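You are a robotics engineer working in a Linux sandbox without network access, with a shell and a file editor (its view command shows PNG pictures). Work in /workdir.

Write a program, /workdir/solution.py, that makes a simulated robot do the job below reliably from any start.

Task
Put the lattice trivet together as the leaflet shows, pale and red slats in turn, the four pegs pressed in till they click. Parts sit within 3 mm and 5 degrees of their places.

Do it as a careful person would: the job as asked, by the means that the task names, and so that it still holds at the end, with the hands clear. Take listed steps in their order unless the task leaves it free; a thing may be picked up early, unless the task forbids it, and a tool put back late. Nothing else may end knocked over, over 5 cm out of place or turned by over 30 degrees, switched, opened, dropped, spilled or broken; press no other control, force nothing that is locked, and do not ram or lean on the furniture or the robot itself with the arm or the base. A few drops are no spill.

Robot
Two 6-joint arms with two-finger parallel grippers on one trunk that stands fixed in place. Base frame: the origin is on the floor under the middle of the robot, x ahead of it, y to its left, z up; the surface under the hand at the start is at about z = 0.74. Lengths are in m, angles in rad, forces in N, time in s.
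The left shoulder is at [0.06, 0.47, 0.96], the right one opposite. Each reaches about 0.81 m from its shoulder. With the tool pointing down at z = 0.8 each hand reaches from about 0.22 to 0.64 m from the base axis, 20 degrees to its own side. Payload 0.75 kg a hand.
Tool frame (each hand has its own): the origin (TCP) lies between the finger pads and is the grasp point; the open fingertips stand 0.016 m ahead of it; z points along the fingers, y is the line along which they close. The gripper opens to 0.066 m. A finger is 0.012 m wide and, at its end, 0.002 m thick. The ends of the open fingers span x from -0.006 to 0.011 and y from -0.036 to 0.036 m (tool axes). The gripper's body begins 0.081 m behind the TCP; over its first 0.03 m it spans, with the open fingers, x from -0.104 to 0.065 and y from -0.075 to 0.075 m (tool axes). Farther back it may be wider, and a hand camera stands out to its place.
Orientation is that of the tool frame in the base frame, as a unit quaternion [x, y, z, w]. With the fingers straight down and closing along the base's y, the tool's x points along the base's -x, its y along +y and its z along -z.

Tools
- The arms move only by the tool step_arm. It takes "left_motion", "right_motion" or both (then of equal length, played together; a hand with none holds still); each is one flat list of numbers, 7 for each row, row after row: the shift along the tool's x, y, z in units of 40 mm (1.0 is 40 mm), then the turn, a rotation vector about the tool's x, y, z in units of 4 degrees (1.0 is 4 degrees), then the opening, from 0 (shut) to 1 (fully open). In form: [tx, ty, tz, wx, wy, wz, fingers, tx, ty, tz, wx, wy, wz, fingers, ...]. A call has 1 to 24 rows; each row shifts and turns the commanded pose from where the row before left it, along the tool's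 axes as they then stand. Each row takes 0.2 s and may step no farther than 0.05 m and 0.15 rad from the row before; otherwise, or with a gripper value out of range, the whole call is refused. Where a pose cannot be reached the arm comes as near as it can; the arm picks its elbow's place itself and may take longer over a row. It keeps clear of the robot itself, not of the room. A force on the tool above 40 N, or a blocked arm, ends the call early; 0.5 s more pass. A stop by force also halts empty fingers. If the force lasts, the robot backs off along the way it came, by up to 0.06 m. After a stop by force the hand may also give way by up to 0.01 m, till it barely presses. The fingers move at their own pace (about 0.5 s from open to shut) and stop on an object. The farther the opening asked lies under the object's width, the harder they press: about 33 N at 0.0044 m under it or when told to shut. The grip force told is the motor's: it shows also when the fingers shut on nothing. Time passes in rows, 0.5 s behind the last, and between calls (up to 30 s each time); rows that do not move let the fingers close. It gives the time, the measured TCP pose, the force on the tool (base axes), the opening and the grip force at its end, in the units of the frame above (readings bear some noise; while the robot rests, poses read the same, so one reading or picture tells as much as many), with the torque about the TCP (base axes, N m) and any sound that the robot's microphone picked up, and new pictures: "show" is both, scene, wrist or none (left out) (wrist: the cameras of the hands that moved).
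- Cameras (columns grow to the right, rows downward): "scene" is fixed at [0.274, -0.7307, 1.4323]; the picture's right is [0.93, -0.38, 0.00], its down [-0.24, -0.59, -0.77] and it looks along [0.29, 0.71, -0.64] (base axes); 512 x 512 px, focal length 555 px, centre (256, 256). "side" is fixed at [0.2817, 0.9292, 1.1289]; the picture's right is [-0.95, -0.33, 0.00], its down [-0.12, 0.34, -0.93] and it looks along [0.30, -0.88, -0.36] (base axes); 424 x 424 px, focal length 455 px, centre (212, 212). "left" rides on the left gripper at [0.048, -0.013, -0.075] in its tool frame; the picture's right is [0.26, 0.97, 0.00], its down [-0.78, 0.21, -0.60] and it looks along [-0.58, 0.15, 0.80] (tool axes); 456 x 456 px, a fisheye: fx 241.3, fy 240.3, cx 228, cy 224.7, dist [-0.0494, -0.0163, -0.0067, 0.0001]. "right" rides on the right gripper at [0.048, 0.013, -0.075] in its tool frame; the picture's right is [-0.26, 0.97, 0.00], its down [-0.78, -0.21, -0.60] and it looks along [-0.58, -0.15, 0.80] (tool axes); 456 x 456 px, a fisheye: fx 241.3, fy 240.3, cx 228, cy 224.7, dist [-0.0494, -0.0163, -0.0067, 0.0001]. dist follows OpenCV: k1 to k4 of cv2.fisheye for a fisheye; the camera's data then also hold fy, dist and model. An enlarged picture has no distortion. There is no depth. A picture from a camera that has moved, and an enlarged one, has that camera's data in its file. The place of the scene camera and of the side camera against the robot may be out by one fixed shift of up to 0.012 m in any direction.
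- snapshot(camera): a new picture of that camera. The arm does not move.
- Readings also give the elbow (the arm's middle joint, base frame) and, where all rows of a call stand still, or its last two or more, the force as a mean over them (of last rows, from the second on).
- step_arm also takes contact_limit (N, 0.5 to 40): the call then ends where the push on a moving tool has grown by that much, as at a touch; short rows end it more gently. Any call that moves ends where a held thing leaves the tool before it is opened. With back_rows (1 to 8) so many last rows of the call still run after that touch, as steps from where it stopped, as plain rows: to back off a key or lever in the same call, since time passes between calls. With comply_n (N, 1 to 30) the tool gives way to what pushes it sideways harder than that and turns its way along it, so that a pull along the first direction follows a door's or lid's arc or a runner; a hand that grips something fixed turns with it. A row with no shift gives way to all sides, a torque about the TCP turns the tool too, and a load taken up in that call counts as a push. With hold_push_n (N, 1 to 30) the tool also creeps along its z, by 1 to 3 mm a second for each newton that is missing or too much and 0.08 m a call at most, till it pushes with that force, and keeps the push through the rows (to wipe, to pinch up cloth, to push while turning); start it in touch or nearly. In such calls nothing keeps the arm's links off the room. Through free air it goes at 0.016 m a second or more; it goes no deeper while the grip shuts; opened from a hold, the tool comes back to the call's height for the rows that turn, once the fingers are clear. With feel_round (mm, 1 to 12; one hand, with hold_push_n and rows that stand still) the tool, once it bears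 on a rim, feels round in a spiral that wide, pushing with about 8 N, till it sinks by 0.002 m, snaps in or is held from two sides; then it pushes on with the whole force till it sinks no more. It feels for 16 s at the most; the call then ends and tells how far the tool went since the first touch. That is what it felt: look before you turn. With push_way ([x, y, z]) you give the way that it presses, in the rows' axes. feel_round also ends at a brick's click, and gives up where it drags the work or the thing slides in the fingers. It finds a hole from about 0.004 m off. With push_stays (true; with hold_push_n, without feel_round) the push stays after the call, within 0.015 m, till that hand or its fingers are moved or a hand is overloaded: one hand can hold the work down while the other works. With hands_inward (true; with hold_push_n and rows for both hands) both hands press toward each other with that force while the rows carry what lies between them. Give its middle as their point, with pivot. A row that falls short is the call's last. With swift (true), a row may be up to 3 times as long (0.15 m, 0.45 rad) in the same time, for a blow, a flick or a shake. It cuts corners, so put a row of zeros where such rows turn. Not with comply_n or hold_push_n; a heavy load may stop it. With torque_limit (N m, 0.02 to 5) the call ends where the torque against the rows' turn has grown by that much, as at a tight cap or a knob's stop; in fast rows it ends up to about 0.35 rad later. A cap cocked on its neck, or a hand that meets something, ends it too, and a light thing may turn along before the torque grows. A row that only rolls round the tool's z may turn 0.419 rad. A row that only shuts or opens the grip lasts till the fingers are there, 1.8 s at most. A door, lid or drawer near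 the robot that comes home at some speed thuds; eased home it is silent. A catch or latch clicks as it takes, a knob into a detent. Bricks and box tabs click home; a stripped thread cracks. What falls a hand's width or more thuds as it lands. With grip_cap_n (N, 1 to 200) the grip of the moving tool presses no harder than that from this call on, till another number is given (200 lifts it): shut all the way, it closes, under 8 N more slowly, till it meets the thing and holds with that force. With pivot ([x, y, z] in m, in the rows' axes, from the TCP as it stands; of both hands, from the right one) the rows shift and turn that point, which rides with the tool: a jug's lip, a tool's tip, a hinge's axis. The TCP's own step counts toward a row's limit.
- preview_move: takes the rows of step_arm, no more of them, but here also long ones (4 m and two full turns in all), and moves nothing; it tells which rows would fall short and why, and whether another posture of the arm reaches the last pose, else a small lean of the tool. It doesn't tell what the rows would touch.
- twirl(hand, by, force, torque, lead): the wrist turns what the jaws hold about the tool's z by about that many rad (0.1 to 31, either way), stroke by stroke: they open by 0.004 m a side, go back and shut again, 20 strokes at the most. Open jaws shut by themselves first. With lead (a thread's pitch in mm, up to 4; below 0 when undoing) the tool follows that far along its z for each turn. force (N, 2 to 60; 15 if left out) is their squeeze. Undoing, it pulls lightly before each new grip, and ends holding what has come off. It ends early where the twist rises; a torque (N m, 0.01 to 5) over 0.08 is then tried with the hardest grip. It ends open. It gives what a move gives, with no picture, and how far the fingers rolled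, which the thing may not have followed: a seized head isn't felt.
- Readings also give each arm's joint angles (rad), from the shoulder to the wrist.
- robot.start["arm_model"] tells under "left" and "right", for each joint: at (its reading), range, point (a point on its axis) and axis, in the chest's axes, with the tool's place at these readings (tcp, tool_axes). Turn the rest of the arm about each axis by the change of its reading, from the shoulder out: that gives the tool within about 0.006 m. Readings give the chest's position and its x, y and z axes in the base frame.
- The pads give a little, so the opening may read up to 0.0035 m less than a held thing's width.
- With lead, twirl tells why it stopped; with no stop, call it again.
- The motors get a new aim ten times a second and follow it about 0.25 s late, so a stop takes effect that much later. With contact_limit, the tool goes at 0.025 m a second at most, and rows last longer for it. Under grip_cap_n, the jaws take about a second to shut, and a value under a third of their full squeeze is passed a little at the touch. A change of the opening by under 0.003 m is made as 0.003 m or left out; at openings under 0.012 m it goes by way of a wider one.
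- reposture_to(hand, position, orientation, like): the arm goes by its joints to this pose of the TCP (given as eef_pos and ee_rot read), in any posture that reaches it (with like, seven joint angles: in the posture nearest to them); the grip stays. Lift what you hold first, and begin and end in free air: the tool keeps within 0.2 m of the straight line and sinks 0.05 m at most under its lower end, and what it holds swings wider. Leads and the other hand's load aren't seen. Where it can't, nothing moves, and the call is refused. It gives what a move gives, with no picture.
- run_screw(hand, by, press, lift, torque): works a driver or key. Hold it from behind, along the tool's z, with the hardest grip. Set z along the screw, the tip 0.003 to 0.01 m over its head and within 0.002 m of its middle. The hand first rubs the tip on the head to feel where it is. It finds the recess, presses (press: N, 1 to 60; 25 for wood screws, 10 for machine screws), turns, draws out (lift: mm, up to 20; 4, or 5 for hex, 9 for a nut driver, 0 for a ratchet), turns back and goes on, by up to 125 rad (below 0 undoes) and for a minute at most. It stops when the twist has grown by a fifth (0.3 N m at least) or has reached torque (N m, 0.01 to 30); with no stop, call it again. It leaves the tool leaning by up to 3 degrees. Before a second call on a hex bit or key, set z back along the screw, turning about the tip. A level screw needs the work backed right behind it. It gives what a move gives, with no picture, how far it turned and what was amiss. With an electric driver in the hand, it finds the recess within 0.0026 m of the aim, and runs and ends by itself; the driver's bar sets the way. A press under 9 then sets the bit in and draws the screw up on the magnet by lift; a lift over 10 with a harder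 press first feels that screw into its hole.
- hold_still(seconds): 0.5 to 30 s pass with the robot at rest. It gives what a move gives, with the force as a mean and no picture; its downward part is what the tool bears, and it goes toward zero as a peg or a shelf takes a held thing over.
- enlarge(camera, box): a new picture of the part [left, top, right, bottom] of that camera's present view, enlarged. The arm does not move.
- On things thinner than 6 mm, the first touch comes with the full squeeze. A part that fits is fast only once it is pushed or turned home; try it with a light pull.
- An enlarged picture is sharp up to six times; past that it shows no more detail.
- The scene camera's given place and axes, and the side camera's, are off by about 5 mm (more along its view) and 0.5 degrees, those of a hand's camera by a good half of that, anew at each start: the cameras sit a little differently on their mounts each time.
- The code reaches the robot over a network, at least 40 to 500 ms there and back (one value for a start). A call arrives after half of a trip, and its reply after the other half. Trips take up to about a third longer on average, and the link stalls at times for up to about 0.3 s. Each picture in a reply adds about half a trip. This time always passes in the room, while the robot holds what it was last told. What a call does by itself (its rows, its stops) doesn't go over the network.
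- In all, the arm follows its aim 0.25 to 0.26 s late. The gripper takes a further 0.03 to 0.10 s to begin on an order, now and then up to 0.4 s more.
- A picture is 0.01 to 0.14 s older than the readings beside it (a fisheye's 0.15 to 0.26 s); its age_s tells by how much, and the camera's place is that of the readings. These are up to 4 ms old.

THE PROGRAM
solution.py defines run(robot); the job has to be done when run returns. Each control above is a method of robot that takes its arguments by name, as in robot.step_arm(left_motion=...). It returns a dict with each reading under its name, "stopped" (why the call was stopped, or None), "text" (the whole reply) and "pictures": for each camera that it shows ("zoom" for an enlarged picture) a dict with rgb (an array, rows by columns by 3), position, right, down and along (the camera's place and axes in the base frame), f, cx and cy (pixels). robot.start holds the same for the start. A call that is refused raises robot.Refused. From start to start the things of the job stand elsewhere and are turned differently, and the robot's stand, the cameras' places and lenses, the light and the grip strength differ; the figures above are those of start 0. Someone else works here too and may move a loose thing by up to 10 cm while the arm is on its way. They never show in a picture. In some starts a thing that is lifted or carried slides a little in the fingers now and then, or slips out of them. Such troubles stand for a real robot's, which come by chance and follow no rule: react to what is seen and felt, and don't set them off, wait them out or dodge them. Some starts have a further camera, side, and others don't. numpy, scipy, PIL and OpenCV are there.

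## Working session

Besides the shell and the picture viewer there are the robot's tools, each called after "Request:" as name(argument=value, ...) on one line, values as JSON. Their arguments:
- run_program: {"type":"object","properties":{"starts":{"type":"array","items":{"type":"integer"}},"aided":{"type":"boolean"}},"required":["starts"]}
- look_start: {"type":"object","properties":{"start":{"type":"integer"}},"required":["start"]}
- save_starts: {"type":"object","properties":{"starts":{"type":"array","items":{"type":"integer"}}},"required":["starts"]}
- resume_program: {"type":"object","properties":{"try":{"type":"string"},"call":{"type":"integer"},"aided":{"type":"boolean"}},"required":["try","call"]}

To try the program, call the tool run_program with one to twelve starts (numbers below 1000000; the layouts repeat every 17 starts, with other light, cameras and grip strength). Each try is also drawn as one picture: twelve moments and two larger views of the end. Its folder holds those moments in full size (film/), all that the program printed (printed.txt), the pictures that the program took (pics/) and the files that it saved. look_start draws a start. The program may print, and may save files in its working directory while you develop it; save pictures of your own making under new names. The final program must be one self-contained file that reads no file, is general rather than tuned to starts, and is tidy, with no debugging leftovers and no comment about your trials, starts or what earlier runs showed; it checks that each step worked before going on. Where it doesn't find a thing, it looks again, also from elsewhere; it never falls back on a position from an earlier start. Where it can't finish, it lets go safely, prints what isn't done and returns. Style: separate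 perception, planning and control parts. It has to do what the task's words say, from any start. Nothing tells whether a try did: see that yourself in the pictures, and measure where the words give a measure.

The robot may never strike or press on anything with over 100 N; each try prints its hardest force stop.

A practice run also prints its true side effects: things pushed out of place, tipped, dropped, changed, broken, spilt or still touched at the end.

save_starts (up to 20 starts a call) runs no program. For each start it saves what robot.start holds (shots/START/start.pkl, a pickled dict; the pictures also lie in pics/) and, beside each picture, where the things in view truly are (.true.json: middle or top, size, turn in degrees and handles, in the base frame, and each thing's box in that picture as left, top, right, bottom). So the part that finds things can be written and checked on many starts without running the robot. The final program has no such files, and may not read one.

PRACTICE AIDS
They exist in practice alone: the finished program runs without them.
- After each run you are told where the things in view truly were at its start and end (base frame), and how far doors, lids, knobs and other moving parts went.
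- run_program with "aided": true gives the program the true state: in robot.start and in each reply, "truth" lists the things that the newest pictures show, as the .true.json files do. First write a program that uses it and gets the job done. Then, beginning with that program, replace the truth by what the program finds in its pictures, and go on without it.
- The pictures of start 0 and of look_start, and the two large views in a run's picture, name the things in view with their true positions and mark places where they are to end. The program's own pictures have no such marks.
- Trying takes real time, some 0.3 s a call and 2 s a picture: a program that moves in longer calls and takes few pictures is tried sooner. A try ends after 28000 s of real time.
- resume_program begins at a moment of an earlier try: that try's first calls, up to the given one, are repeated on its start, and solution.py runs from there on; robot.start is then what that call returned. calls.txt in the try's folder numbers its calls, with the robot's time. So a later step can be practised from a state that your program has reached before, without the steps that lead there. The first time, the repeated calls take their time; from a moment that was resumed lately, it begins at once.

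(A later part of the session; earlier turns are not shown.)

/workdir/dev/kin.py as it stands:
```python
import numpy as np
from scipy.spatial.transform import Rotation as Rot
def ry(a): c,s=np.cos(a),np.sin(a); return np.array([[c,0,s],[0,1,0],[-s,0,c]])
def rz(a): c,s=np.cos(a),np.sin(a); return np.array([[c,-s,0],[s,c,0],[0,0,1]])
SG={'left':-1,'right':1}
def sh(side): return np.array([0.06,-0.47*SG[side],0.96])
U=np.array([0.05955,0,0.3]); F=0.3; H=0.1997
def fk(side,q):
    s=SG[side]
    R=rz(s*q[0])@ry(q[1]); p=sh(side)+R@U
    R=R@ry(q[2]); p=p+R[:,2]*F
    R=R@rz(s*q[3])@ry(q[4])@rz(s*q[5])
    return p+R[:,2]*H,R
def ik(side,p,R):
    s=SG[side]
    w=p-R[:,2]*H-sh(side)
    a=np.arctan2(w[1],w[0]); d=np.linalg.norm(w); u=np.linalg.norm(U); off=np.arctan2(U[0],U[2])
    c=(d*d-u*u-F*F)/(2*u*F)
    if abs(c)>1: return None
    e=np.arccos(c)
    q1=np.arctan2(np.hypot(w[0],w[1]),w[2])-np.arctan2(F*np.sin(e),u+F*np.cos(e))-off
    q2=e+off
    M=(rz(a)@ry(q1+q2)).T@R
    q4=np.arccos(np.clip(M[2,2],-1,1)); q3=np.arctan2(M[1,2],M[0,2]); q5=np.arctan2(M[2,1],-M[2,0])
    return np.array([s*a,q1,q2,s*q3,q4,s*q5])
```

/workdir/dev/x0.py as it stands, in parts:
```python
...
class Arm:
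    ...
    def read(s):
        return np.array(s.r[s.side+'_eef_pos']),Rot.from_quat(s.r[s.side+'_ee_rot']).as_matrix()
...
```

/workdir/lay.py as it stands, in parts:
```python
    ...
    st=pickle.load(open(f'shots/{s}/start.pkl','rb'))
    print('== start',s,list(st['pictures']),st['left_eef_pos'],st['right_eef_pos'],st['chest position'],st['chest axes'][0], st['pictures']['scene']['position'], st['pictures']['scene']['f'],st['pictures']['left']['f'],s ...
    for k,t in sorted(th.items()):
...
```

View /workdir/pics/m.png

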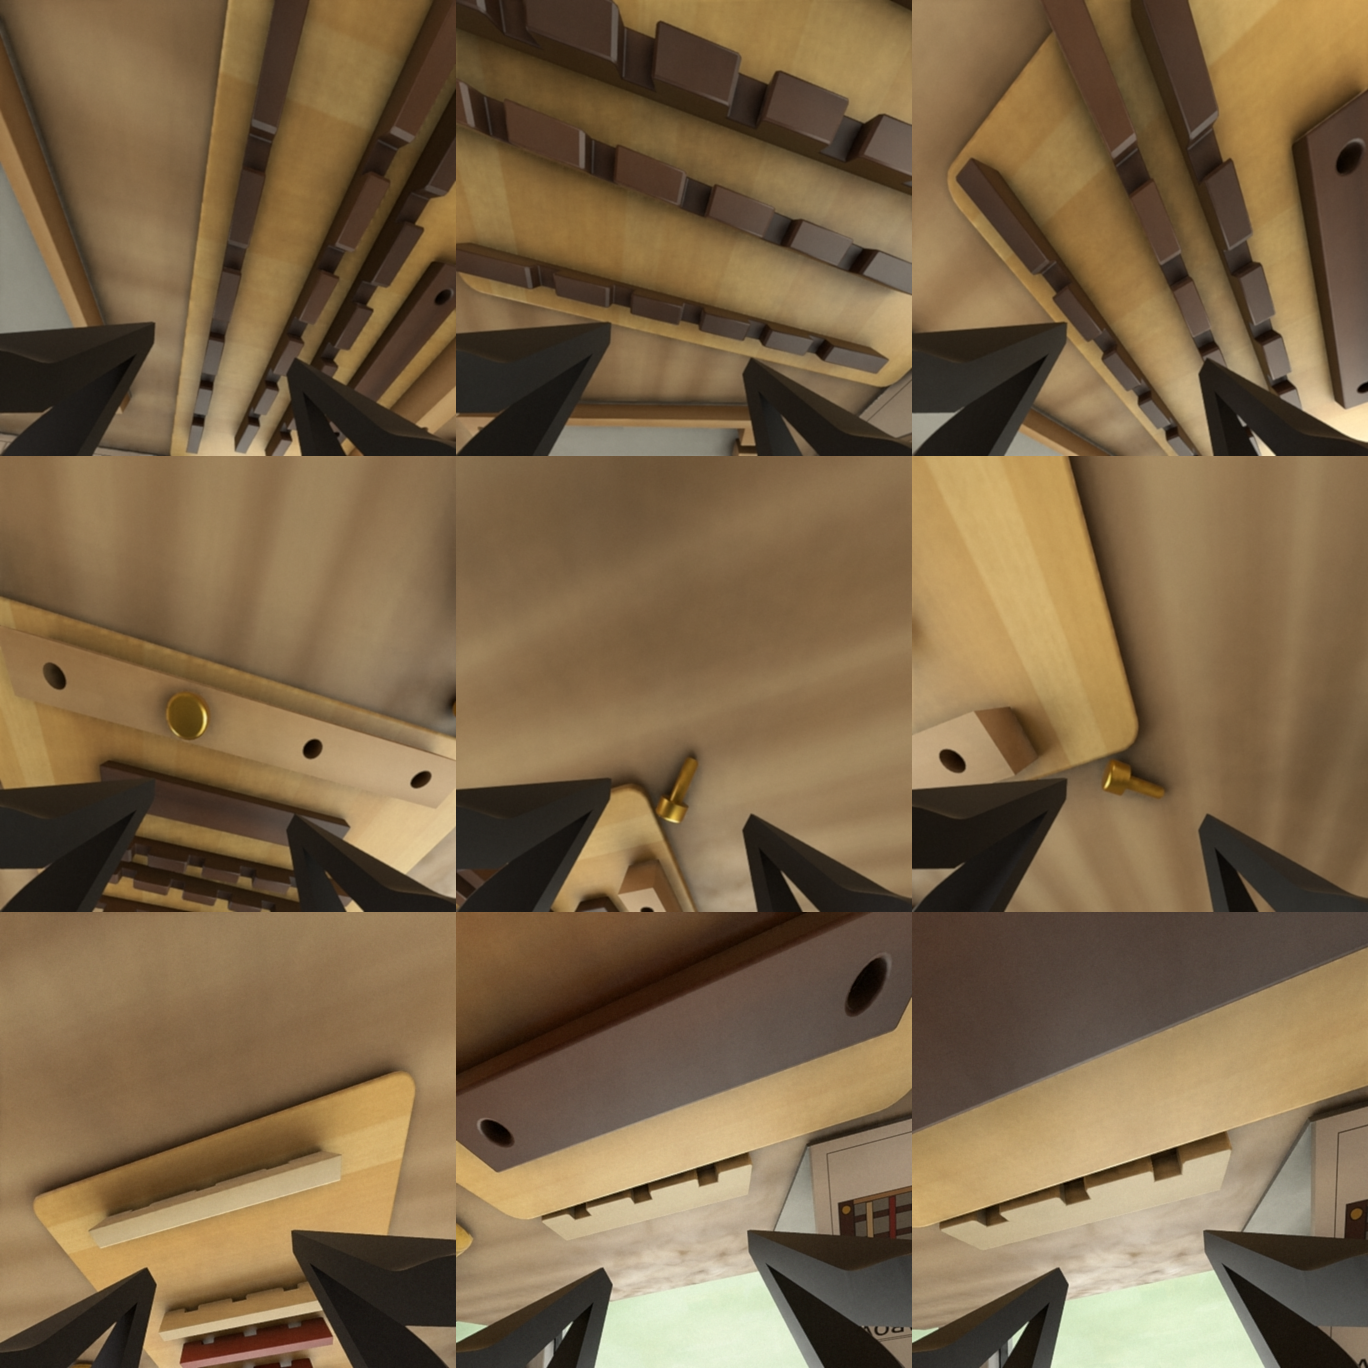

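View /workdir/pics/m2.png

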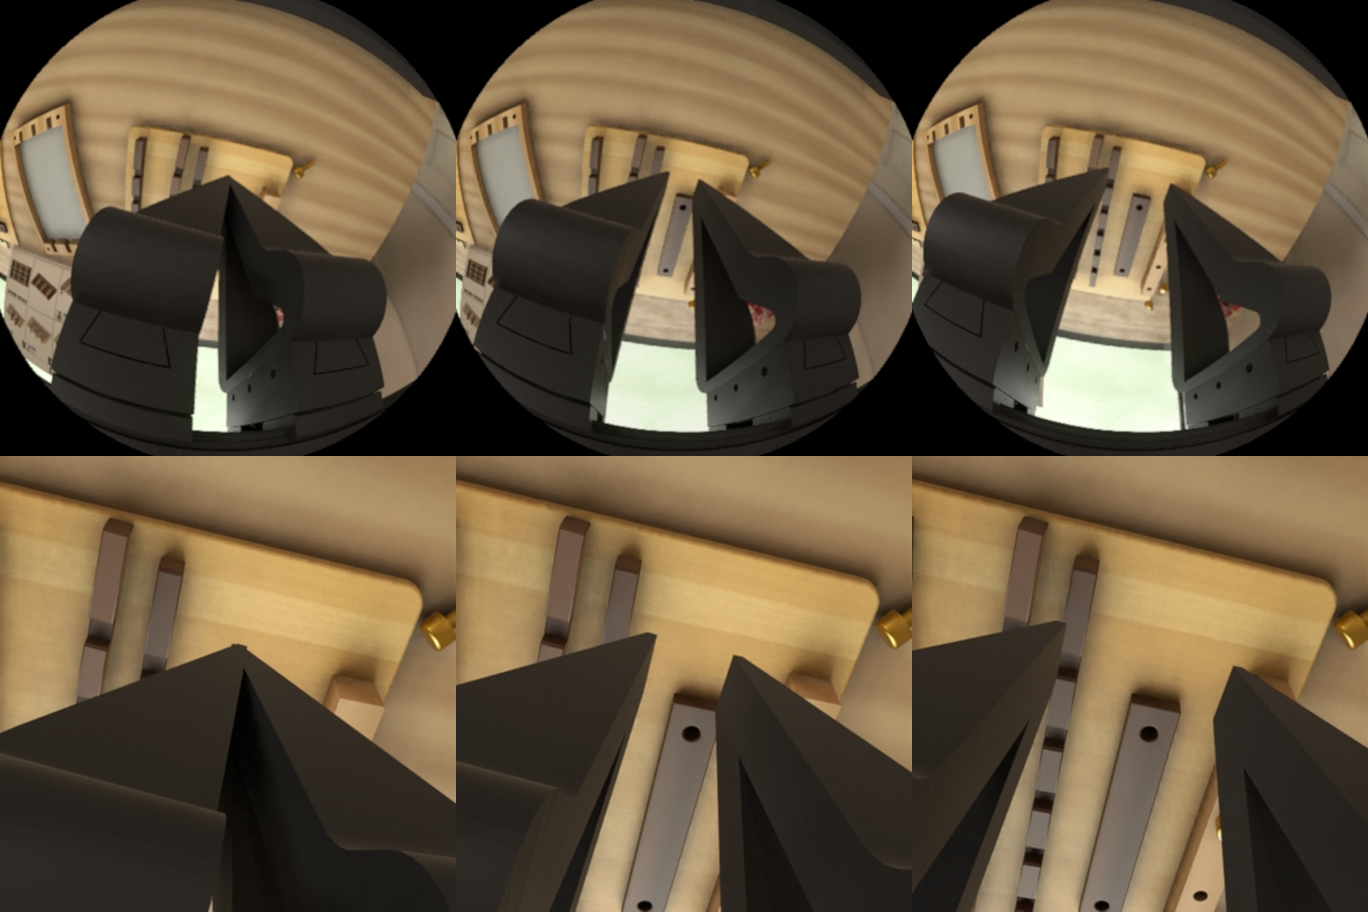

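```bash
cd /workdir; cat > dev/cam0.py <<'EOF'
import numpy as np, cv2
from scipy.spatial.transform import Rotation as Rot
from scipy.optimize import least_squares
def proj(pic,Pc):
    if pic.get('model')=='fisheye':
        r=np.hypot(Pc[...,0],Pc[...,1])+1e-12; th=np.arctan2(r,Pc[...,2]); k=pic['dist']; t2=th*th
        d=th*(1+t2*(k[0]+t2*(k[1]+t2*(k[2]+t2*k[3]))))/r
        return np.stack([pic['f']*d*Pc[...,0]+pic['cx'],pic['fy']*d*Pc[...,1]+pic['cy']],-1)
    return np.stack([pic['f']*Pc[...,0]/Pc[...,2]+pic['cx'],pic['f']*Pc[...,1]/Pc[...,2]+pic['cy']],-1)
def campose(pic):
    R=np.array([pic['right'],pic['down'],pic['along']]).T
    u,s,v=np.linalg.svd(R); return u@v,np.array(pic['position'])
def pnp(pic,P,uv,R0,t0):
    def f(x): return (proj(pic,P@(Rot.from_rotvec(x[:3]).as_matrix()@R0).T+t0+x[3:])-uv).ravel()
    s=least_squares(f,np.zeros(6)); return Rot.from_rotvec(s.x[:3]).as_matrix()@R0,t0+s.x[3:],s.fun
def rect(pic,R,t,o,ex,ey,w,h):
    I,J=np.meshgrid(np.arange(w),np.arange(h))
    P=np.array(o)+I[...,None]*np.array(ex)+J[...,None]*np.array(ey)
    uv=proj(pic,P@R.T+t).astype(np.float32)-0.5
    return cv2.remap(pic['rgb'],uv[...,0],uv[...,1],cv2.INTER_CUBIC)
def load(path):
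    import json
    from PIL import Image
    p=json.load(open(path.replace('.png','.json'))); p['rgb']=np.array(Image.open(path).convert('RGB')); return p
def grid(im,o,s,step=0.01):
    im=im.copy(); h,w=im.shape[:2]
    for k in range(-30,31):
        x=int(round((k*step-o[0])/s)); y=int(round((k*step-o[1])/s))
        if 0<=x<w: im[:12,x]=(255,0,0); cv2.putText(im,str(int(round(k*step*1000))),(x+2,22),0,0.35,(255,0,0))
        if 0<=y<h: im[y,:12]=(255,0,0); cv2.putText(im,str(int(round(k*step*1000))),(14,y+4),0,0.35,(255,0,0))
    return im
EOF
cat > dev/a3.py <<'EOF'
import sys; sys.path.insert(0,'dev')
from cam0 import *
from PIL import Image
pic=load('runs/002_start0/pics/006_zoom.png')
Rc,tc=campose(pic)
Rf=Rot.from_euler('z',14,degrees=True).as_matrix(); tf=np.array([.514,.015,.765])
R0=Rc.T@Rf; t0=Rc.T@(tf-tc)
P=np.array([[-.145,.085,0],[.145,.085,0],[.145,-.085,0],[-.145,-.085,0]])
print(proj(pic,P@R0.T+t0))
uv=np.array([[13,215.5],[349,68],[496,181.5],[139,358]])
R,t,f=pnp(pic,P,uv,R0,t0); print(f,t-t0)
s=0.00025
im=rect(pic,R,t,[-.15,-.09,0],[s,0,0],[0,s,0],1200,720)
Image.fromarray(grid(im,[-.15,-.09],s)).save('pics/m.png')
EOF
python3 dev/a3.py
```

```text
[[  5.72255115 217.57229337]
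 [349.43454038  70.65603442]
 [494.62862814 185.45367227]
 [131.99657535 366.13324277]]
[-0.63553584 -0.88214433  1.11911392  1.04915748 -0.97303783 -1.08855417
  0.53158611  0.90912433] [ 0.00182417 -0.00260277  0.01258685]
```

View /workdir/pics/m.png

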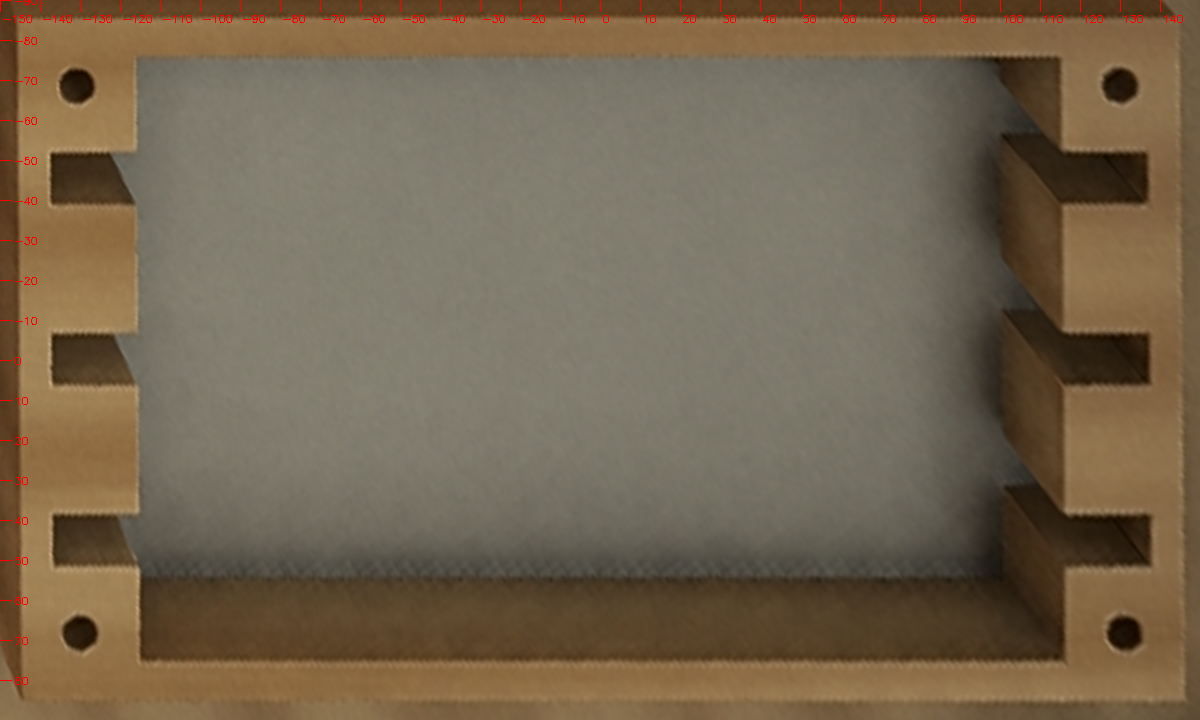

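```bash
cd /workdir; cat > dev/fit0.py <<'EOF'
from cam0 import *
from scipy.ndimage import uniform_filter1d
def rv(v): return cv2.Rodrigues(np.asarray(v,float))[0]
def lg(R): return Rot.from_matrix(R).as_rotvec()
def frame_pts(g=None):
    G=dict(ox=.145,oy=.085,ix=.115,iy=.075,pitch=.045,sw=.0066,se=.137,hx=.130,hy=.068,hr=.0045,d=.02)
    G.update(g or {}); globals().update({'_'+k:v for k,v in G.items()})
    E=[];Z=np.array([0,0,1.])
    def e(a,b,n1,n2,cvx=True): E.append((np.array(a,float),np.array(b,float),np.array(n1,float),np.array(n2,float),cvx))
    boxes=[]
    for sx in(1,-1):
        e([sx*_ox,-_oy,0],[sx*_ox,_oy,0],Z,[sx,0,0]); e([-_ox,sx*_oy,0],[_ox,sx*_oy,0],Z,[0,sx,0])
        e([-_ix,sx*_iy,0],[_ix,sx*_iy,0],Z,[0,-sx,0]); e([-_ix,sx*_iy,-_d],[_ix,sx*_iy,-_d],Z,[0,-sx,0],False)
        ys=[-_iy,-_pitch-_sw,-_pitch+_sw,-_sw,_sw,_pitch-_sw,_pitch+_sw,_iy]
        boxes.append([[-_ox,min(sx*_iy,sx*_oy),-.025],[_ox,max(sx*_iy,sx*_oy),0]])
        boxes.append([[min(sx*_se,sx*_ox),-_oy,-.025],[max(sx*_se,sx*_ox),_oy,0]])
        for i in range(4):
            a,b=ys[2*i:2*i+2]
            e([sx*_ix,a,0],[sx*_ix,b,0],Z,[-sx,0,0]); e([sx*_ix,a,-_d],[sx*_ix,b,-_d],Z,[-sx,0,0],False)
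            boxes.append([[min(sx*_ix,sx*_ox),a,-.025],[max(sx*_ix,sx*_ox),b,0]])
        for i in range(3):
            a,b=ys[2*i+1:2*i+3]
            e([sx*_se,a,0],[sx*_se,b,0],Z,[-sx,0,0])
            for y,s in((a,1),(b,-1)):
                e([sx*_ix,y,0],[sx*_se,y,0],Z,[0,s,0]); e([sx*_ix,y,-_d],[sx*_se,y,-_d],Z,[0,s,0],False)
    out=[]
    NN=[]
    for k,(a,b,n1,n2,c) in enumerate(E):
        L=np.linalg.norm(b-a); n=30 if L>0.1 else 5
        for u in (np.arange(n)+.8)/(n+.6): out.append(np.r_[a+(b-a)*u,(b-a)/L,n1,n2,c,k])
    for sx in(1,-1):
        for sy in(1,-1):
            k+=1
            for a in np.arange(12)*np.pi/6:
                c,s=np.cos(a),np.sin(a); k+=1
                out.append(np.r_[sx*_hx+_hr*c,sy*_hy+_hr*s,0,-s,c,0,Z,Z,1,k])
    o=np.array(out); return dict(P=o[:,:3],T=o[:,3:6],N1=o[:,6:9],N2=o[:,9:12],cvx=o[:,12]>0,id=o[:,13].astype(int),boxes=np.array(boxes))
def blocked(P,c,boxes,eps=3e-4):
    d=c-P; d=np.where(np.abs(d)<1e-9,1e-9,d)
    a=(boxes[None,:,0]+eps-P[:,None])/d[:,None]; b=(boxes[None,:,1]-eps-P[:,None])/d[:,None]
    lo=np.minimum(a,b).max(-1); hi=np.maximum(a,b).min(-1)
    return ((lo<hi)&(hi>0)&(lo<1)).any(1)
def prep(pic):
    im=pic['rgb'].astype(np.float32)
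    g=cv2.GaussianBlur(im,(0,0),0.7)
    l=np.log(g+12)
    pic['feat']=np.dstack([l.mean(2),2*(l[...,0]-l[...,2]),2*(l[...,0]+l[...,2]-2*l[...,1])]).astype(np.float32)
    dark=(g.max(2)<60)&(g[...,0]-g[...,2]<12)
    dark=cv2.morphologyEx(dark.astype(np.uint8),cv2.MORPH_OPEN,np.ones((9,9)))
    pic['bad']=cv2.dilate(dark,np.ones((9,9)))>0
def measure(pic,M,R,t,sig):
    c=-R.T@t; v=c-M['P']; f1=(v*M['N1']).sum(1)>0; f2=(v*M['N2']).sum(1)>0
    ok=np.where(M['cvx'],f1|f2,f1&f2)&~blocked(M['P'],c,M['boxes'])
    Pc=M['P']@R.T+t; uv=proj(pic,Pc); h,w=pic['bad'].shape
    ok&=(Pc[:,2]>0.3*np.linalg.norm(Pc,axis=1))&(uv[:,0]>4)&(uv[:,0]<w-4)&(uv[:,1]>4)&(uv[:,1]<h-4)
    i=np.flatnonzero(ok); i=i[~pic['bad'][uv[i,1].astype(int),uv[i,0].astype(int)]]
    uv=uv[i]; tt=proj(pic,Pc[i]+M['T'][i]@R.T*1e-4)-uv; tt/=np.linalg.norm(tt,axis=1,keepdims=True); n=np.c_[-tt[:,1],tt[:,0]]
    st=max(0.5,sig/6); s=np.arange(-3*sig-2,3*sig+2.01,st)
    q=(uv[:,None]+s[None,:,None]*n[:,None]-0.5).astype(np.float32)
    pr=cv2.remap(pic['feat'],q[...,0],q[...,1],cv2.INTER_LINEAR,borderMode=cv2.BORDER_REPLICATE)
    g=(np.gradient(pr,axis=1)**2).sum(-1)/st**2
    wgt=g*np.exp(-s**2/2/sig**2)
    wgt=wgt**2
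    off=(wgt*s).sum(1)/(wgt.sum(1)+1e-20); strength=np.sqrt(np.sqrt(wgt.max(1)))
    return i,uv+off[:,None]*n,n,np.minimum(strength/0.06,1)
def fit(pic,M,R,t,sigs=(12,10,8,6,5,4,3,2,2,1.5,1.5,1.5)):
    for sig in sigs:
        i,tg,n,w=measure(pic,M,R,t,sig)
        if len(i)<20: return R,t,None
        for it in range(3):
            Q=M['P'][i]@R.T; Pc=Q+t; uv=proj(pic,Pc); r=((tg-uv)*n).sum(1)
            Jp=np.stack([((proj(pic,Pc+1e-5*e)-uv)*n).sum(1)/1e-5 for e in np.eye(3)],1)
            J=np.c_[np.cross(Q,Jp),Jp]; W=w/(1+(r/(0.4*sig))**2)
            x=np.linalg.solve(J.T@(J*W[:,None])+np.diag([30]*3+[1000]*3)*sig**2,J.T@(W*r))
            R=rv(x[:3])@R; t=t+x[3:]
    return R,t,dict(i=i,tg=tg,n=n,w=w,r=r,score=(w*(np.abs(r)<0.6)).mean())
def draw(pic,M,R,t,i,scale=1):
    im=cv2.resize(pic['rgb'],None,fx=scale,fy=scale,interpolation=cv2.INTER_CUBIC)
    for u,v in proj(pic,M['P'][i]@R.T+t)*scale:
        if 0<=u<im.shape[1] and 0<=v<im.shape[0]: im[int(v),int(u)]=(0,0,255)
    return im
EOF
cat > dev/a4.py <<'EOF'
import sys; sys.path.insert(0,'dev')
from fit0 import *
import pickle
from PIL import Image
np.set_printoptions(precision=2,suppress=True,linewidth=180)
log=[d for d in pickle.load(open('runs/004_start0/log.pkl','rb')) if d['tag']=='frame']
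M=frame_pts()
Rf=Rot.from_euler('z',14,degrees=True).as_matrix(); tf=np.array([.514,.015,.765])
ims=[];res=[]
rng=np.random.default_rng(0)
for k,d in enumerate(log):
    pic=d['pic']; prep(pic); Rc,tc=campose(pic)
    best=None
    for j in range(14):
        dR=rv(rng.normal(size=3)*0.04*(j>0))
        R0=(dR@Rc).T@Rf; t0=(dR@Rc).T@(tf-tc+rng.normal(size=3)*0.004*(j>0))
        R,t,o=fit(pic,M,R0,t0)
        if o and (best is None or o['score']>best[2]['score']): best=(R,t,o)
        if best and best[2]['score']>0.6: break
    R,t,o=best
    Rt=Rf@R.T; tt=tf-Rt@t
    print(k,d['side'],j,len(o['i']),round(o['score'],2),(tt-tc)*1000,np.degrees(lg(Rt@Rc.T)))
    res.append((k,R,t,o))
    ims.append(draw(pic,M,R,t,o['i']))
pickle.dump(res,open('dev/res4.pkl','wb'))
Image.fromarray(np.vstack([np.hstack(ims[i*3:i*3+3]) for i in range(2)])).save('pics/m.png')
EOF
time python3 dev/a4.py
```

```text
0 left 1 243 0.66 [-5.69  1.67  6.49] [ 1.55  1.03 -1.06]
1 left 1 350 0.62 [4.29 5.2  1.3 ] [ 0.71  1.19 -1.3 ]
2 left 13 468 0.53 [-11.23   4.82  -2.66] [ 1.51 -3.24 -1.18]
3 left 2 422 0.63 [8.18 3.69 3.18] [ 1.65  1.12 -0.75]
4 left 13 414 0.64 [5.91 3.22 0.76] [ 0.49  0.6  -1.91]
5 left 13 415 0.52 [1.22 4.78 1.64] [ 1.62  0.55 -1.27]
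6 left 8 451 0.75 [5.92 3.88 1.15] [ 0.66  1.05 -1.85]
7 left 1 370 0.63 [2.64 4.32 0.7 ] [ 0.67  0.66 -1.5 ]
8 left 2 432 0.7 [6.4  6.5  0.55] [ 0.88  0.99 -1.39]
9 left 0 232 0.64 [11.41  2.27 11.24] [ 1.53  4.35 -0.61]
10 left 0 385 0.68 [2.52 5.   1.57] [ 0.56  1.1  -1.91]
11 left 9 406 0.69 [ 1.25  5.73 -0.37] [ 1.1   0.93 -1.23]
12 left 4 400 0.64 [5.53 3.99 2.46] [ 1.32  1.37 -1.28]
13 left 13 289 0.56 [-5.53  1.02 15.74] [ 3.34 -0.43  0.01]
14 left 13 344 0.59 [2.98 4.36 0.01] [ 0.77  0.29 -1.69]
15 left 13 329 0.51 [ 1.6   5.01 14.42] [ 3.83  0.51 -0.59]
16 left 13 430 0.54 [-4.51  1.67 -2.74] [ 3.21 -3.07 -0.94]
17 left 6 442 0.73 [5.7  3.72 1.05] [ 0.73  0.58 -1.78]
18 left 13 365 0.49 [-12.47  -1.45   8.75] [ 3.92 -1.65  0.1 ]
19 left 13 416 0.5 [ -8.86 -11.01  -4.43] [ 4.92 -2.38 -0.12]
20 left 0 390 0.63 [2.15 6.52 0.22] [ 0.29  0.95 -1.41]
21 left 13 431 0.48 [-3.7  10.46 -4.6 ] [ 0.32 -2.3  -1.68]
22 left 13 456 0.49 [15.42 12.38  4.69] [-1.98  3.66 -2.21]
23 left 1 325 0.65 [3.79 5.5  1.73] [ 0.77  0.94 -1.27]
24 left 5 368 0.64 [ 3.22  0.26 -0.6 ] [ 1.76  0.62 -1.72]
25 left 7 251 0.68 [6.13 4.96 2.76] [ 0.74  1.62 -1.62]
26 left 12 403 0.62 [-1.33  8.62 -1.31] [-0.56  0.19 -1.61]
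27 left 13 394 0.48 [-10.88   7.14  -5.43] [ 0.29 -3.73 -1.83]
28 right 0 370 0.76 [-0.76  6.28 -4.21] [-0.62 -1.84  0.79]
29 right 0 105 0.68 [ -8.95   4.93 -14.09] [ 0.49 -4.57  0.25]
30 right 0 441 0.75 [-0.56  6.97 -2.58] [ 0.36 -1.68  1.27]
31 right 0 469 0.73 [-0.94  4.26 -2.62] [-0.04 -2.28  0.85]
32 right 4 443 0.72 [-1.08  8.05 -2.57] [ 0.49 -1.87  1.18]
33 right 5 407 0.63 [ 0.33  4.15 -0.73] [ 0.24 -1.5   1.7 ]
34 right 13 392 0.58 [1.92 6.26 9.08] [1.31 0.18 1.29]
35 right 0 427 0.67 [-1.36  7.06 -4.21] [ 0.32 -2.26  1.16]
36 right 13 425 0.53 [-16.9    1.14 -10.7 ] [ 2.21 -6.07  0.91]
37 right 0 405 0.75 [-2.15  3.86 -6.5 ] [-0.6  -2.03  0.46]
38 right 13 401 0.53 [ -9.34   2.54 -10.56] [ 1.85 -5.53  1.5 ]
39 right 5 372 0.7 [-0.5   3.99 -2.52] [-0.31 -2.14  1.27]
40 right 3 457 0.78 [1.15 5.25 1.31] [ 0.68 -1.61  1.52]
41 right 12 370 0.6 [  4.94 -12.53   1.43] [ 5.74 -0.61  0.62]
42 right 0 438 0.71 [-3.13  5.88 -2.3 ] [ 0.49 -1.18  1.1 ]
43 right 0 348 0.69 [-0.19  8.05 -0.71] [ 0.09 -1.58  1.88]
44 right 13 428 0.51 [-4.79  0.21 -6.75] [ 2.69 -3.7   2.84]
45 right 0 296 0.71 [0.54 4.92 0.29] [ 0.01 -1.81  1.52]
46 right 3 202 0.69 [ 2.54  5.18 -2.91] [ 0.26 -1.33  2.24]
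47 right 13 350 0.46 [-7.16 21.27 57.46] [-13.86  -3.55   2.5 ]
real	0m11.995s
user	0m11.868s
sys	0m0.283s
```

```bash
cd /workdir; cat > dev/a5.py <<'EOF'
import sys; sys.path.insert(0,'dev')
import fit0
from fit0 import *
import pickle
from PIL import Image
np.set_printoptions(precision=2,suppress=True,linewidth=180)
def measure(pic,M,R,t,sig):
    c=-R.T@t; v=c-M['P']; f1=(v*M['N1']).sum(1)>0; f2=(v*M['N2']).sum(1)>0
    ok=np.where(M['cvx'],f1|f2,f1&f2)&~blocked(M['P'],c,M['boxes'])
    Pc=M['P']@R.T+t; uv=proj(pic,Pc); h,w=pic['bad'].shape
    ok&=(Pc[:,2]>0.3*np.linalg.norm(Pc,axis=1))&(uv[:,0]>4)&(uv[:,0]<w-4)&(uv[:,1]>4)&(uv[:,1]<h-4)
    i=np.flatnonzero(ok); i=i[~pic['bad'][uv[i,1].astype(int),uv[i,0].astype(int)]]
    P=M['P'][i]; v=v[i]
    side=np.cross(M['T'][i],v); side/=np.linalg.norm(side,axis=1,keepdims=True)
    fl=[]
    for sg in(1,-1):
        d=P+sg*side*0.0008-c; Q=c+d*((-0.02-c[2])/d[:,2])[:,None]
        fl.append((np.abs(Q[:,0])<.137)&(np.abs(Q[:,1])<.075)&~blocked(Q,c,M['boxes'],1e-5))
    pol=fl[0].astype(int)-fl[1]
    uv=uv[i]; tt=proj(pic,Pc[i]+M['T'][i]@R.T*1e-4)-uv; tt/=np.linalg.norm(tt,axis=1,keepdims=True); n=np.c_[-tt[:,1],tt[:,0]]
    n*=np.sign(((proj(pic,Pc[i]+side@R.T*1e-4)-uv)*n).sum(1))[:,None]
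    st=max(0.5,sig/6); s=np.arange(-3*sig-2,3*sig+2.01,st)
    q=(uv[:,None]+s[None,:,None]*n[:,None]-0.5).astype(np.float32)
    pr=cv2.remap(pic['feat'],q[...,0],q[...,1],cv2.INTER_LINEAR,borderMode=cv2.BORDER_REPLICATE)
    gr=np.gradient(pr,axis=1)/st
    bad=cv2.remap(pic['bad'].astype(np.uint8),q[...,0],q[...,1],cv2.INTER_NEAREST,borderValue=1)>0
    g=np.maximum(0,-gr[...,1]*pol[:,None])**2
    if sig<=2: g=np.where((pol!=0)[:,None]&(sig>1.6),g,(gr**2).sum(-1))
    g[bad]=0
    wgt=(g*np.exp(-s**2/2/sig**2))**2
    off=(wgt*s).sum(1)/(wgt.sum(1)+1e-30); strength=np.sqrt(np.sqrt(wgt.max(1)))
    return i,uv+off[:,None]*n,n,np.minimum(strength/0.06,1)
fit0.measure=measure
if __name__=='__main__':
  log=[d for d in pickle.load(open('runs/004_start0/log.pkl','rb')) if d['tag']=='frame']
  M=frame_pts()
  Rf=Rot.from_euler('z',14,degrees=True).as_matrix(); tf=np.array([.514,.015,.765])
  ims=[];res=[]
  for k,d in enumerate(log):
    pic=d['pic']; prep(pic); Rc,tc=campose(pic)
    R,t,o=fit(pic,M,Rc.T@Rf,Rc.T@(tf-tc),(16,14,12,10,8,6,5,4,3,3,2,2,1.5,1.5,1.5))
    Rt=Rf@R.T; tt=tf-Rt@t
    print(k,d['side'],len(o['i']),round(o['score'],2),(tt-tc)*1000,np.degrees(lg(Rt@Rc.T)))
    res.append((k,R,t,o))
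    ims.append(draw(pic,M,R,t,o['i']))
  pickle.dump(res,open('dev/res4.pkl','wb'))
  Image.fromarray(np.vstack([np.hstack(ims[i*3:i*3+3]) for i in range(2)])).save('pics/m.png')
EOF
time python3 dev/a5.py
```

```text
0 left 239 0.63 [-0.41  4.61  3.47] [ 0.67  1.4  -1.48]
1 left 350 0.63 [4.47 5.   1.52] [ 0.78  1.24 -1.28]
2 left 468 0.68 [7.15 4.49 3.13] [ 1.49  1.54 -1.15]
3 left 422 0.66 [8.27 3.36 3.45] [ 1.76  1.16 -0.74]
4 left 412 0.68 [6.11 2.95 1.05] [ 0.59  0.66 -1.9 ]
5 left 416 0.58 [2.39 6.09 0.7 ] [ 1.11  0.85 -1.37]
6 left 451 0.75 [6.   3.86 1.14] [ 0.67  1.07 -1.85]
7 left 369 0.67 [4.15 4.08 1.64] [ 0.86  0.94 -1.59]
8 left 431 0.69 [6.5  6.39 0.67] [ 0.92  1.03 -1.4 ]
9 left 230 0.76 [2.35 2.12 3.18] [ 1.73  1.75 -0.89]
10 left 385 0.69 [2.87 4.97 1.84] [ 0.6   1.19 -1.93]
11 left 406 0.69 [ 1.5   5.71 -0.22] [ 1.09  1.03 -1.21]
12 left 400 0.64 [5.72 3.99 2.51] [ 1.33  1.41 -1.28]
13 left 282 0.55 [9.58 6.77 5.97] [ 1.21  1.53 -2.29]
14 left 344 0.59 [3.17 4.41 0.01] [ 0.76  0.33 -1.71]
15 left 323 0.53 [4.56 5.89 1.55] [ 0.88  1.15 -1.37]
16 left 430 0.64 [6.16 5.51 1.85] [ 1.82  0.88 -1.02]
17 left 442 0.74 [5.63 3.54 1.18] [ 0.79  0.57 -1.77]
18 left 354 0.33 [ -0.06   3.13 -25.03] [-0.18 -2.8  -2.69]
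19 left 402 0.66 [3.68 5.4  0.63] [ 1.2   1.03 -1.37]
20 left 390 0.63 [2.26 6.42 0.4 ] [ 0.34  1.   -1.42]
21 left 424 0.59 [4.32 6.85 0.74] [ 1.07  1.01 -1.03]
22 left 458 0.77 [2.38 3.39 1.03] [ 0.03  0.63 -1.83]
23 left 325 0.64 [3.92 5.58 1.83] [ 0.74  1.   -1.29]
24 left 368 0.65 [ 2.61  1.28 -1.42] [ 1.49  0.46 -1.7 ]
25 left 251 0.7 [6.09 4.87 2.76] [ 0.77  1.61 -1.59]
26 left 403 0.63 [-1.02  8.11 -1.1 ] [-0.41  0.29 -1.61]
27 left 396 0.64 [ 1.03  8.57 -1.35] [-0.27  0.53 -1.53]
28 right 370 0.76 [-0.67  6.36 -4.14] [-0.66 -1.82  0.81]
29 right 170 0.53 [-23.19  26.69  14.24] [-8.79 -9.59  0.72]
30 right 441 0.74 [-0.53  6.99 -2.54] [ 0.36 -1.67  1.27]
31 right 469 0.72 [-0.92  4.32 -2.65] [-0.06 -2.27  0.86]
32 right 442 0.74 [-0.99  7.91 -2.57] [ 0.52 -1.85  1.21]
33 right 408 0.64 [ 0.82  3.36 -1.46] [ 0.53 -1.41  1.81]
34 right 393 0.7 [ 0.52  5.54 -2.72] [ 0.79 -1.68  1.71]
35 right 428 0.7 [-0.3   6.01 -3.76] [ 0.55 -1.92  1.29]
36 right 424 0.72 [-2.51  7.63 -3.98] [ 0.42 -1.77  0.79]
37 right 405 0.75 [-1.25  4.47 -5.73] [-0.81 -1.92  0.59]
38 right 403 0.68 [ 0.18  5.45 -4.17] [ 0.7  -1.74  1.46]
39 right 372 0.72 [ 0.06  3.17 -2.49] [-0.06 -1.97  1.28]
40 right 457 0.79 [1.14 5.23 1.23] [ 0.69 -1.62  1.52]
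41 right 340 0.73 [-1.04  7.15 -3.7 ] [-0.27 -2.21  0.89]
42 right 438 0.71 [-3.05  6.61 -1.77] [ 0.27 -1.14  1.11]
43 right 347 0.69 [-0.09  8.63  0.35] [-0.17 -1.49  1.91]
44 right 441 0.68 [-0.66  6.52 -2.51] [ 0.76 -1.54  1.9 ]
45 right 296 0.72 [0.58 5.01 0.37] [-0.01 -1.8   1.51]
46 right 202 0.69 [ 3.39  5.06 -1.96] [ 0.23 -0.93  2.3 ]
47 right 341 0.53 [29.01 17.46 -9.83] [0.98 1.39 4.46]
real	0m4.965s
user	0m4.506s
sys	0m0.446s
```

```bash
cd /workdir; cat > dev/a6.py <<'EOF'
import sys; sys.path.insert(0,'dev')
from a5 import *
import kin
log=[d for d in pickle.load(open('runs/004_start0/log.pkl','rb')) if d['tag']=='frame']
res=[r for r in pickle.load(open('dev/res4.pkl','rb')) if r[0] not in(18,29,47)]
G=dict(ox=.145,oy=.085,ix=.115,iy=.075,pitch=.045,sw=.0066,se=.137,hx=.130,hy=.068,hr=.0045,d=.02)
keys=['ox','oy','ix','iy','sw','se','hx','hy','hr','d']
for d in log: prep(d['pic'])
poses={r[0]:(r[1],r[2]) for r in res}
for outer in range(4):
    M=frame_pts(G); dP=[(frame_pts({**G,k:G[k]+1e-5})['P']-M['P'])/1e-5 for k in keys]
    A=np.zeros((len(keys)+8,)*2); b=np.zeros(len(keys)+8); sc=[];rs=[]
    for k,(R,t) in poses.items():
        pic=log[k]['pic']
        R,t,o=fit(pic,M,R,t,(1.5,1.2,1.2)); poses[k]=(R,t); sc.append(o['score'])
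        i,n=o['i'],o['n']; Q=M['P'][i]@R.T; Pc=Q+t; uv=proj(pic,Pc); r=((o['tg']-uv)*n).sum(1)
        Jp=np.stack([((proj(pic,Pc+1e-5*e)-uv)*n).sum(1)/1e-5 for e in np.eye(3)],1)
        J=np.c_[np.cross(Q,Jp),Jp]; Jg=np.stack([((x[i]@R.T)*Jp).sum(1) for x in dP],1)
        Ji=np.zeros((len(i),8)); o0=0 if log[k]['side']=='left' else 4
        Ji[:,o0]=n[:,0]*(uv[:,0]-pic['cx'])/pic['f']; Ji[:,o0+1]=n[:,1]*(uv[:,1]-pic['cy'])/pic['fy']; Ji[:,o0+2]=n[:,0]; Ji[:,o0+3]=n[:,1]
        Jg=np.c_[Jg,Ji]
        W=np.sqrt(o['w']/(1+(r/0.4)**2)); J=J*W[:,None]; Jg=Jg*W[:,None]; rs.append(r[o['w']>0.8]); r=r*W
        Pm=np.linalg.pinv(J); Jg=Jg-J@(Pm@Jg); r=r-J@(Pm@r); A+=Jg.T@Jg; b+=Jg.T@r
    x=np.linalg.solve(A,b)
    for k,v in zip(keys,x): G[k]+=v
    for d in log:
        o0=len(keys)+(0 if d['side']=='left' else 4)
        for j,kk in enumerate(['f','fy','cx','cy']): d['pic'][kk]+=x[o0+j]
    print(np.mean(sc),np.median(np.abs(np.concatenate(rs))),{k:round(v*1000,2) for k,v in G.items()},[[round(log[j]['pic'][kk],2) for kk in ['f','fy','cx','cy']] for j in(0,40)])
pickle.dump(poses,open('dev/poses4.pkl','wb'))
EOF
time python3 dev/a6.py | sed 's/np.float64//g'
```

```text
0.7545829343668669 0.3159351940450621 {'ox': (144.98), 'oy': (85.06), 'ix': (114.76), 'iy': (74.92), 'pitch': 45.0, 'sw': (6.33), 'se': (136.36), 'hx': (129.95), 'hy': (68.05), 'hr': (3.92), 'd': (18.71)} [[(241.93), (241.08), (227.83), (226.56)], [(242.38), (241.46), (228.59), (226.39)]]
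0.8727548713107613 0.2017445601987946 {'ox': (144.93), 'oy': (85.07), 'ix': (114.58), 'iy': (74.87), 'pitch': 45.0, 'sw': (6.18), 'se': (136.03), 'hx': (129.85), 'hy': (68.05), 'hr': (3.67), 'd': (18.08)} [[(242.27), (241.55), (227.77), (227.65)], [(243.02), (242.23), (228.96), (227.41)]]
0.8970469652154538 0.15799392304779425 {'ox': (144.87), 'oy': (85.06), 'ix': (114.48), 'iy': (74.84), 'pitch': 45.0, 'sw': (6.1), 'se': (135.84), 'hx': (129.75), 'hy': (68.04), 'hr': (3.55), 'd': (17.76)} [[(242.4), (241.75), (227.77), (228.24)], [(243.38), (242.67), (229.13), (228.0)]]
0.9022023750614045 0.14730864103913976 {'ox': (144.82), 'oy': (85.05), 'ix': (114.42), 'iy': (74.82), 'pitch': 45.0, 'sw': (6.05), 'se': (135.71), 'hx': (129.68), 'hy': (68.03), 'hr': (3.48), 'd': (17.59)} [[(242.42), (241.8), (227.76), (228.5)], [(243.55), (242.87), (229.22), (228.31)]]
real	0m3.825s
user	0m3.761s
sys	0m0.198s
```

```bash
cd /workdir; for gam in 1.0 1.5 2.2; do cat > dev/a7.py <<EOF
src=open('dev/a6.py').read()
src=src.replace("for d in log: prep(d['pic'])","""for d in log:
    prep(d['pic']); g=cv2.GaussianBlur((d['pic']['rgb'].astype(np.float32)/160)**$gam,(0,0),0.5); d['pic']['feat']=g/$gam*0.8""").replace("range(4)","range(6)").replace("    print(np.mean","    if outer==5: print(np.mean")
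exec(src)
EOF
python3 dev/a7.py | sed 's/np.float64//g'; done
```

```text
0.8703210931118536 0.10176793258189742 {'ox': (144.86), 'oy': (84.82), 'ix': (114.93), 'iy': (75.18), 'pitch': 45.0, 'sw': (6.41), 'se': (136.39), 'hx': (129.92), 'hy': (68.02), 'hr': (4.02), 'd': (19.36)} [[(241.3), (240.23), (228.28), (226.47)], [(242.39), (241.32), (229.25), (226.79)]]
0.8562016028046068 0.08359203554895862 {'ox': (144.82), 'oy': (84.78), 'ix': (115.04), 'iy': (75.25), 'pitch': 45.0, 'sw': (6.53), 'se': (136.56), 'hx': (129.96), 'hy': (68.0), 'hr': (4.23), 'd': (19.79)} [[(241.23), (240.06), (228.47), (225.96)], [(242.19), (241.05), (229.11), (226.31)]]
0.8246828312725504 0.07949574453551962 {'ox': (144.78), 'oy': (84.72), 'ix': (115.18), 'iy': (75.36), 'pitch': 45.0, 'sw': (6.69), 'se': (136.76), 'hx': (130.02), 'hy': (67.99), 'hr': (4.44), 'd': (20.29)} [[(241.16), (239.87), (228.62), (225.4)], [(242.01), (240.8), (229.04), (225.83)]]
```

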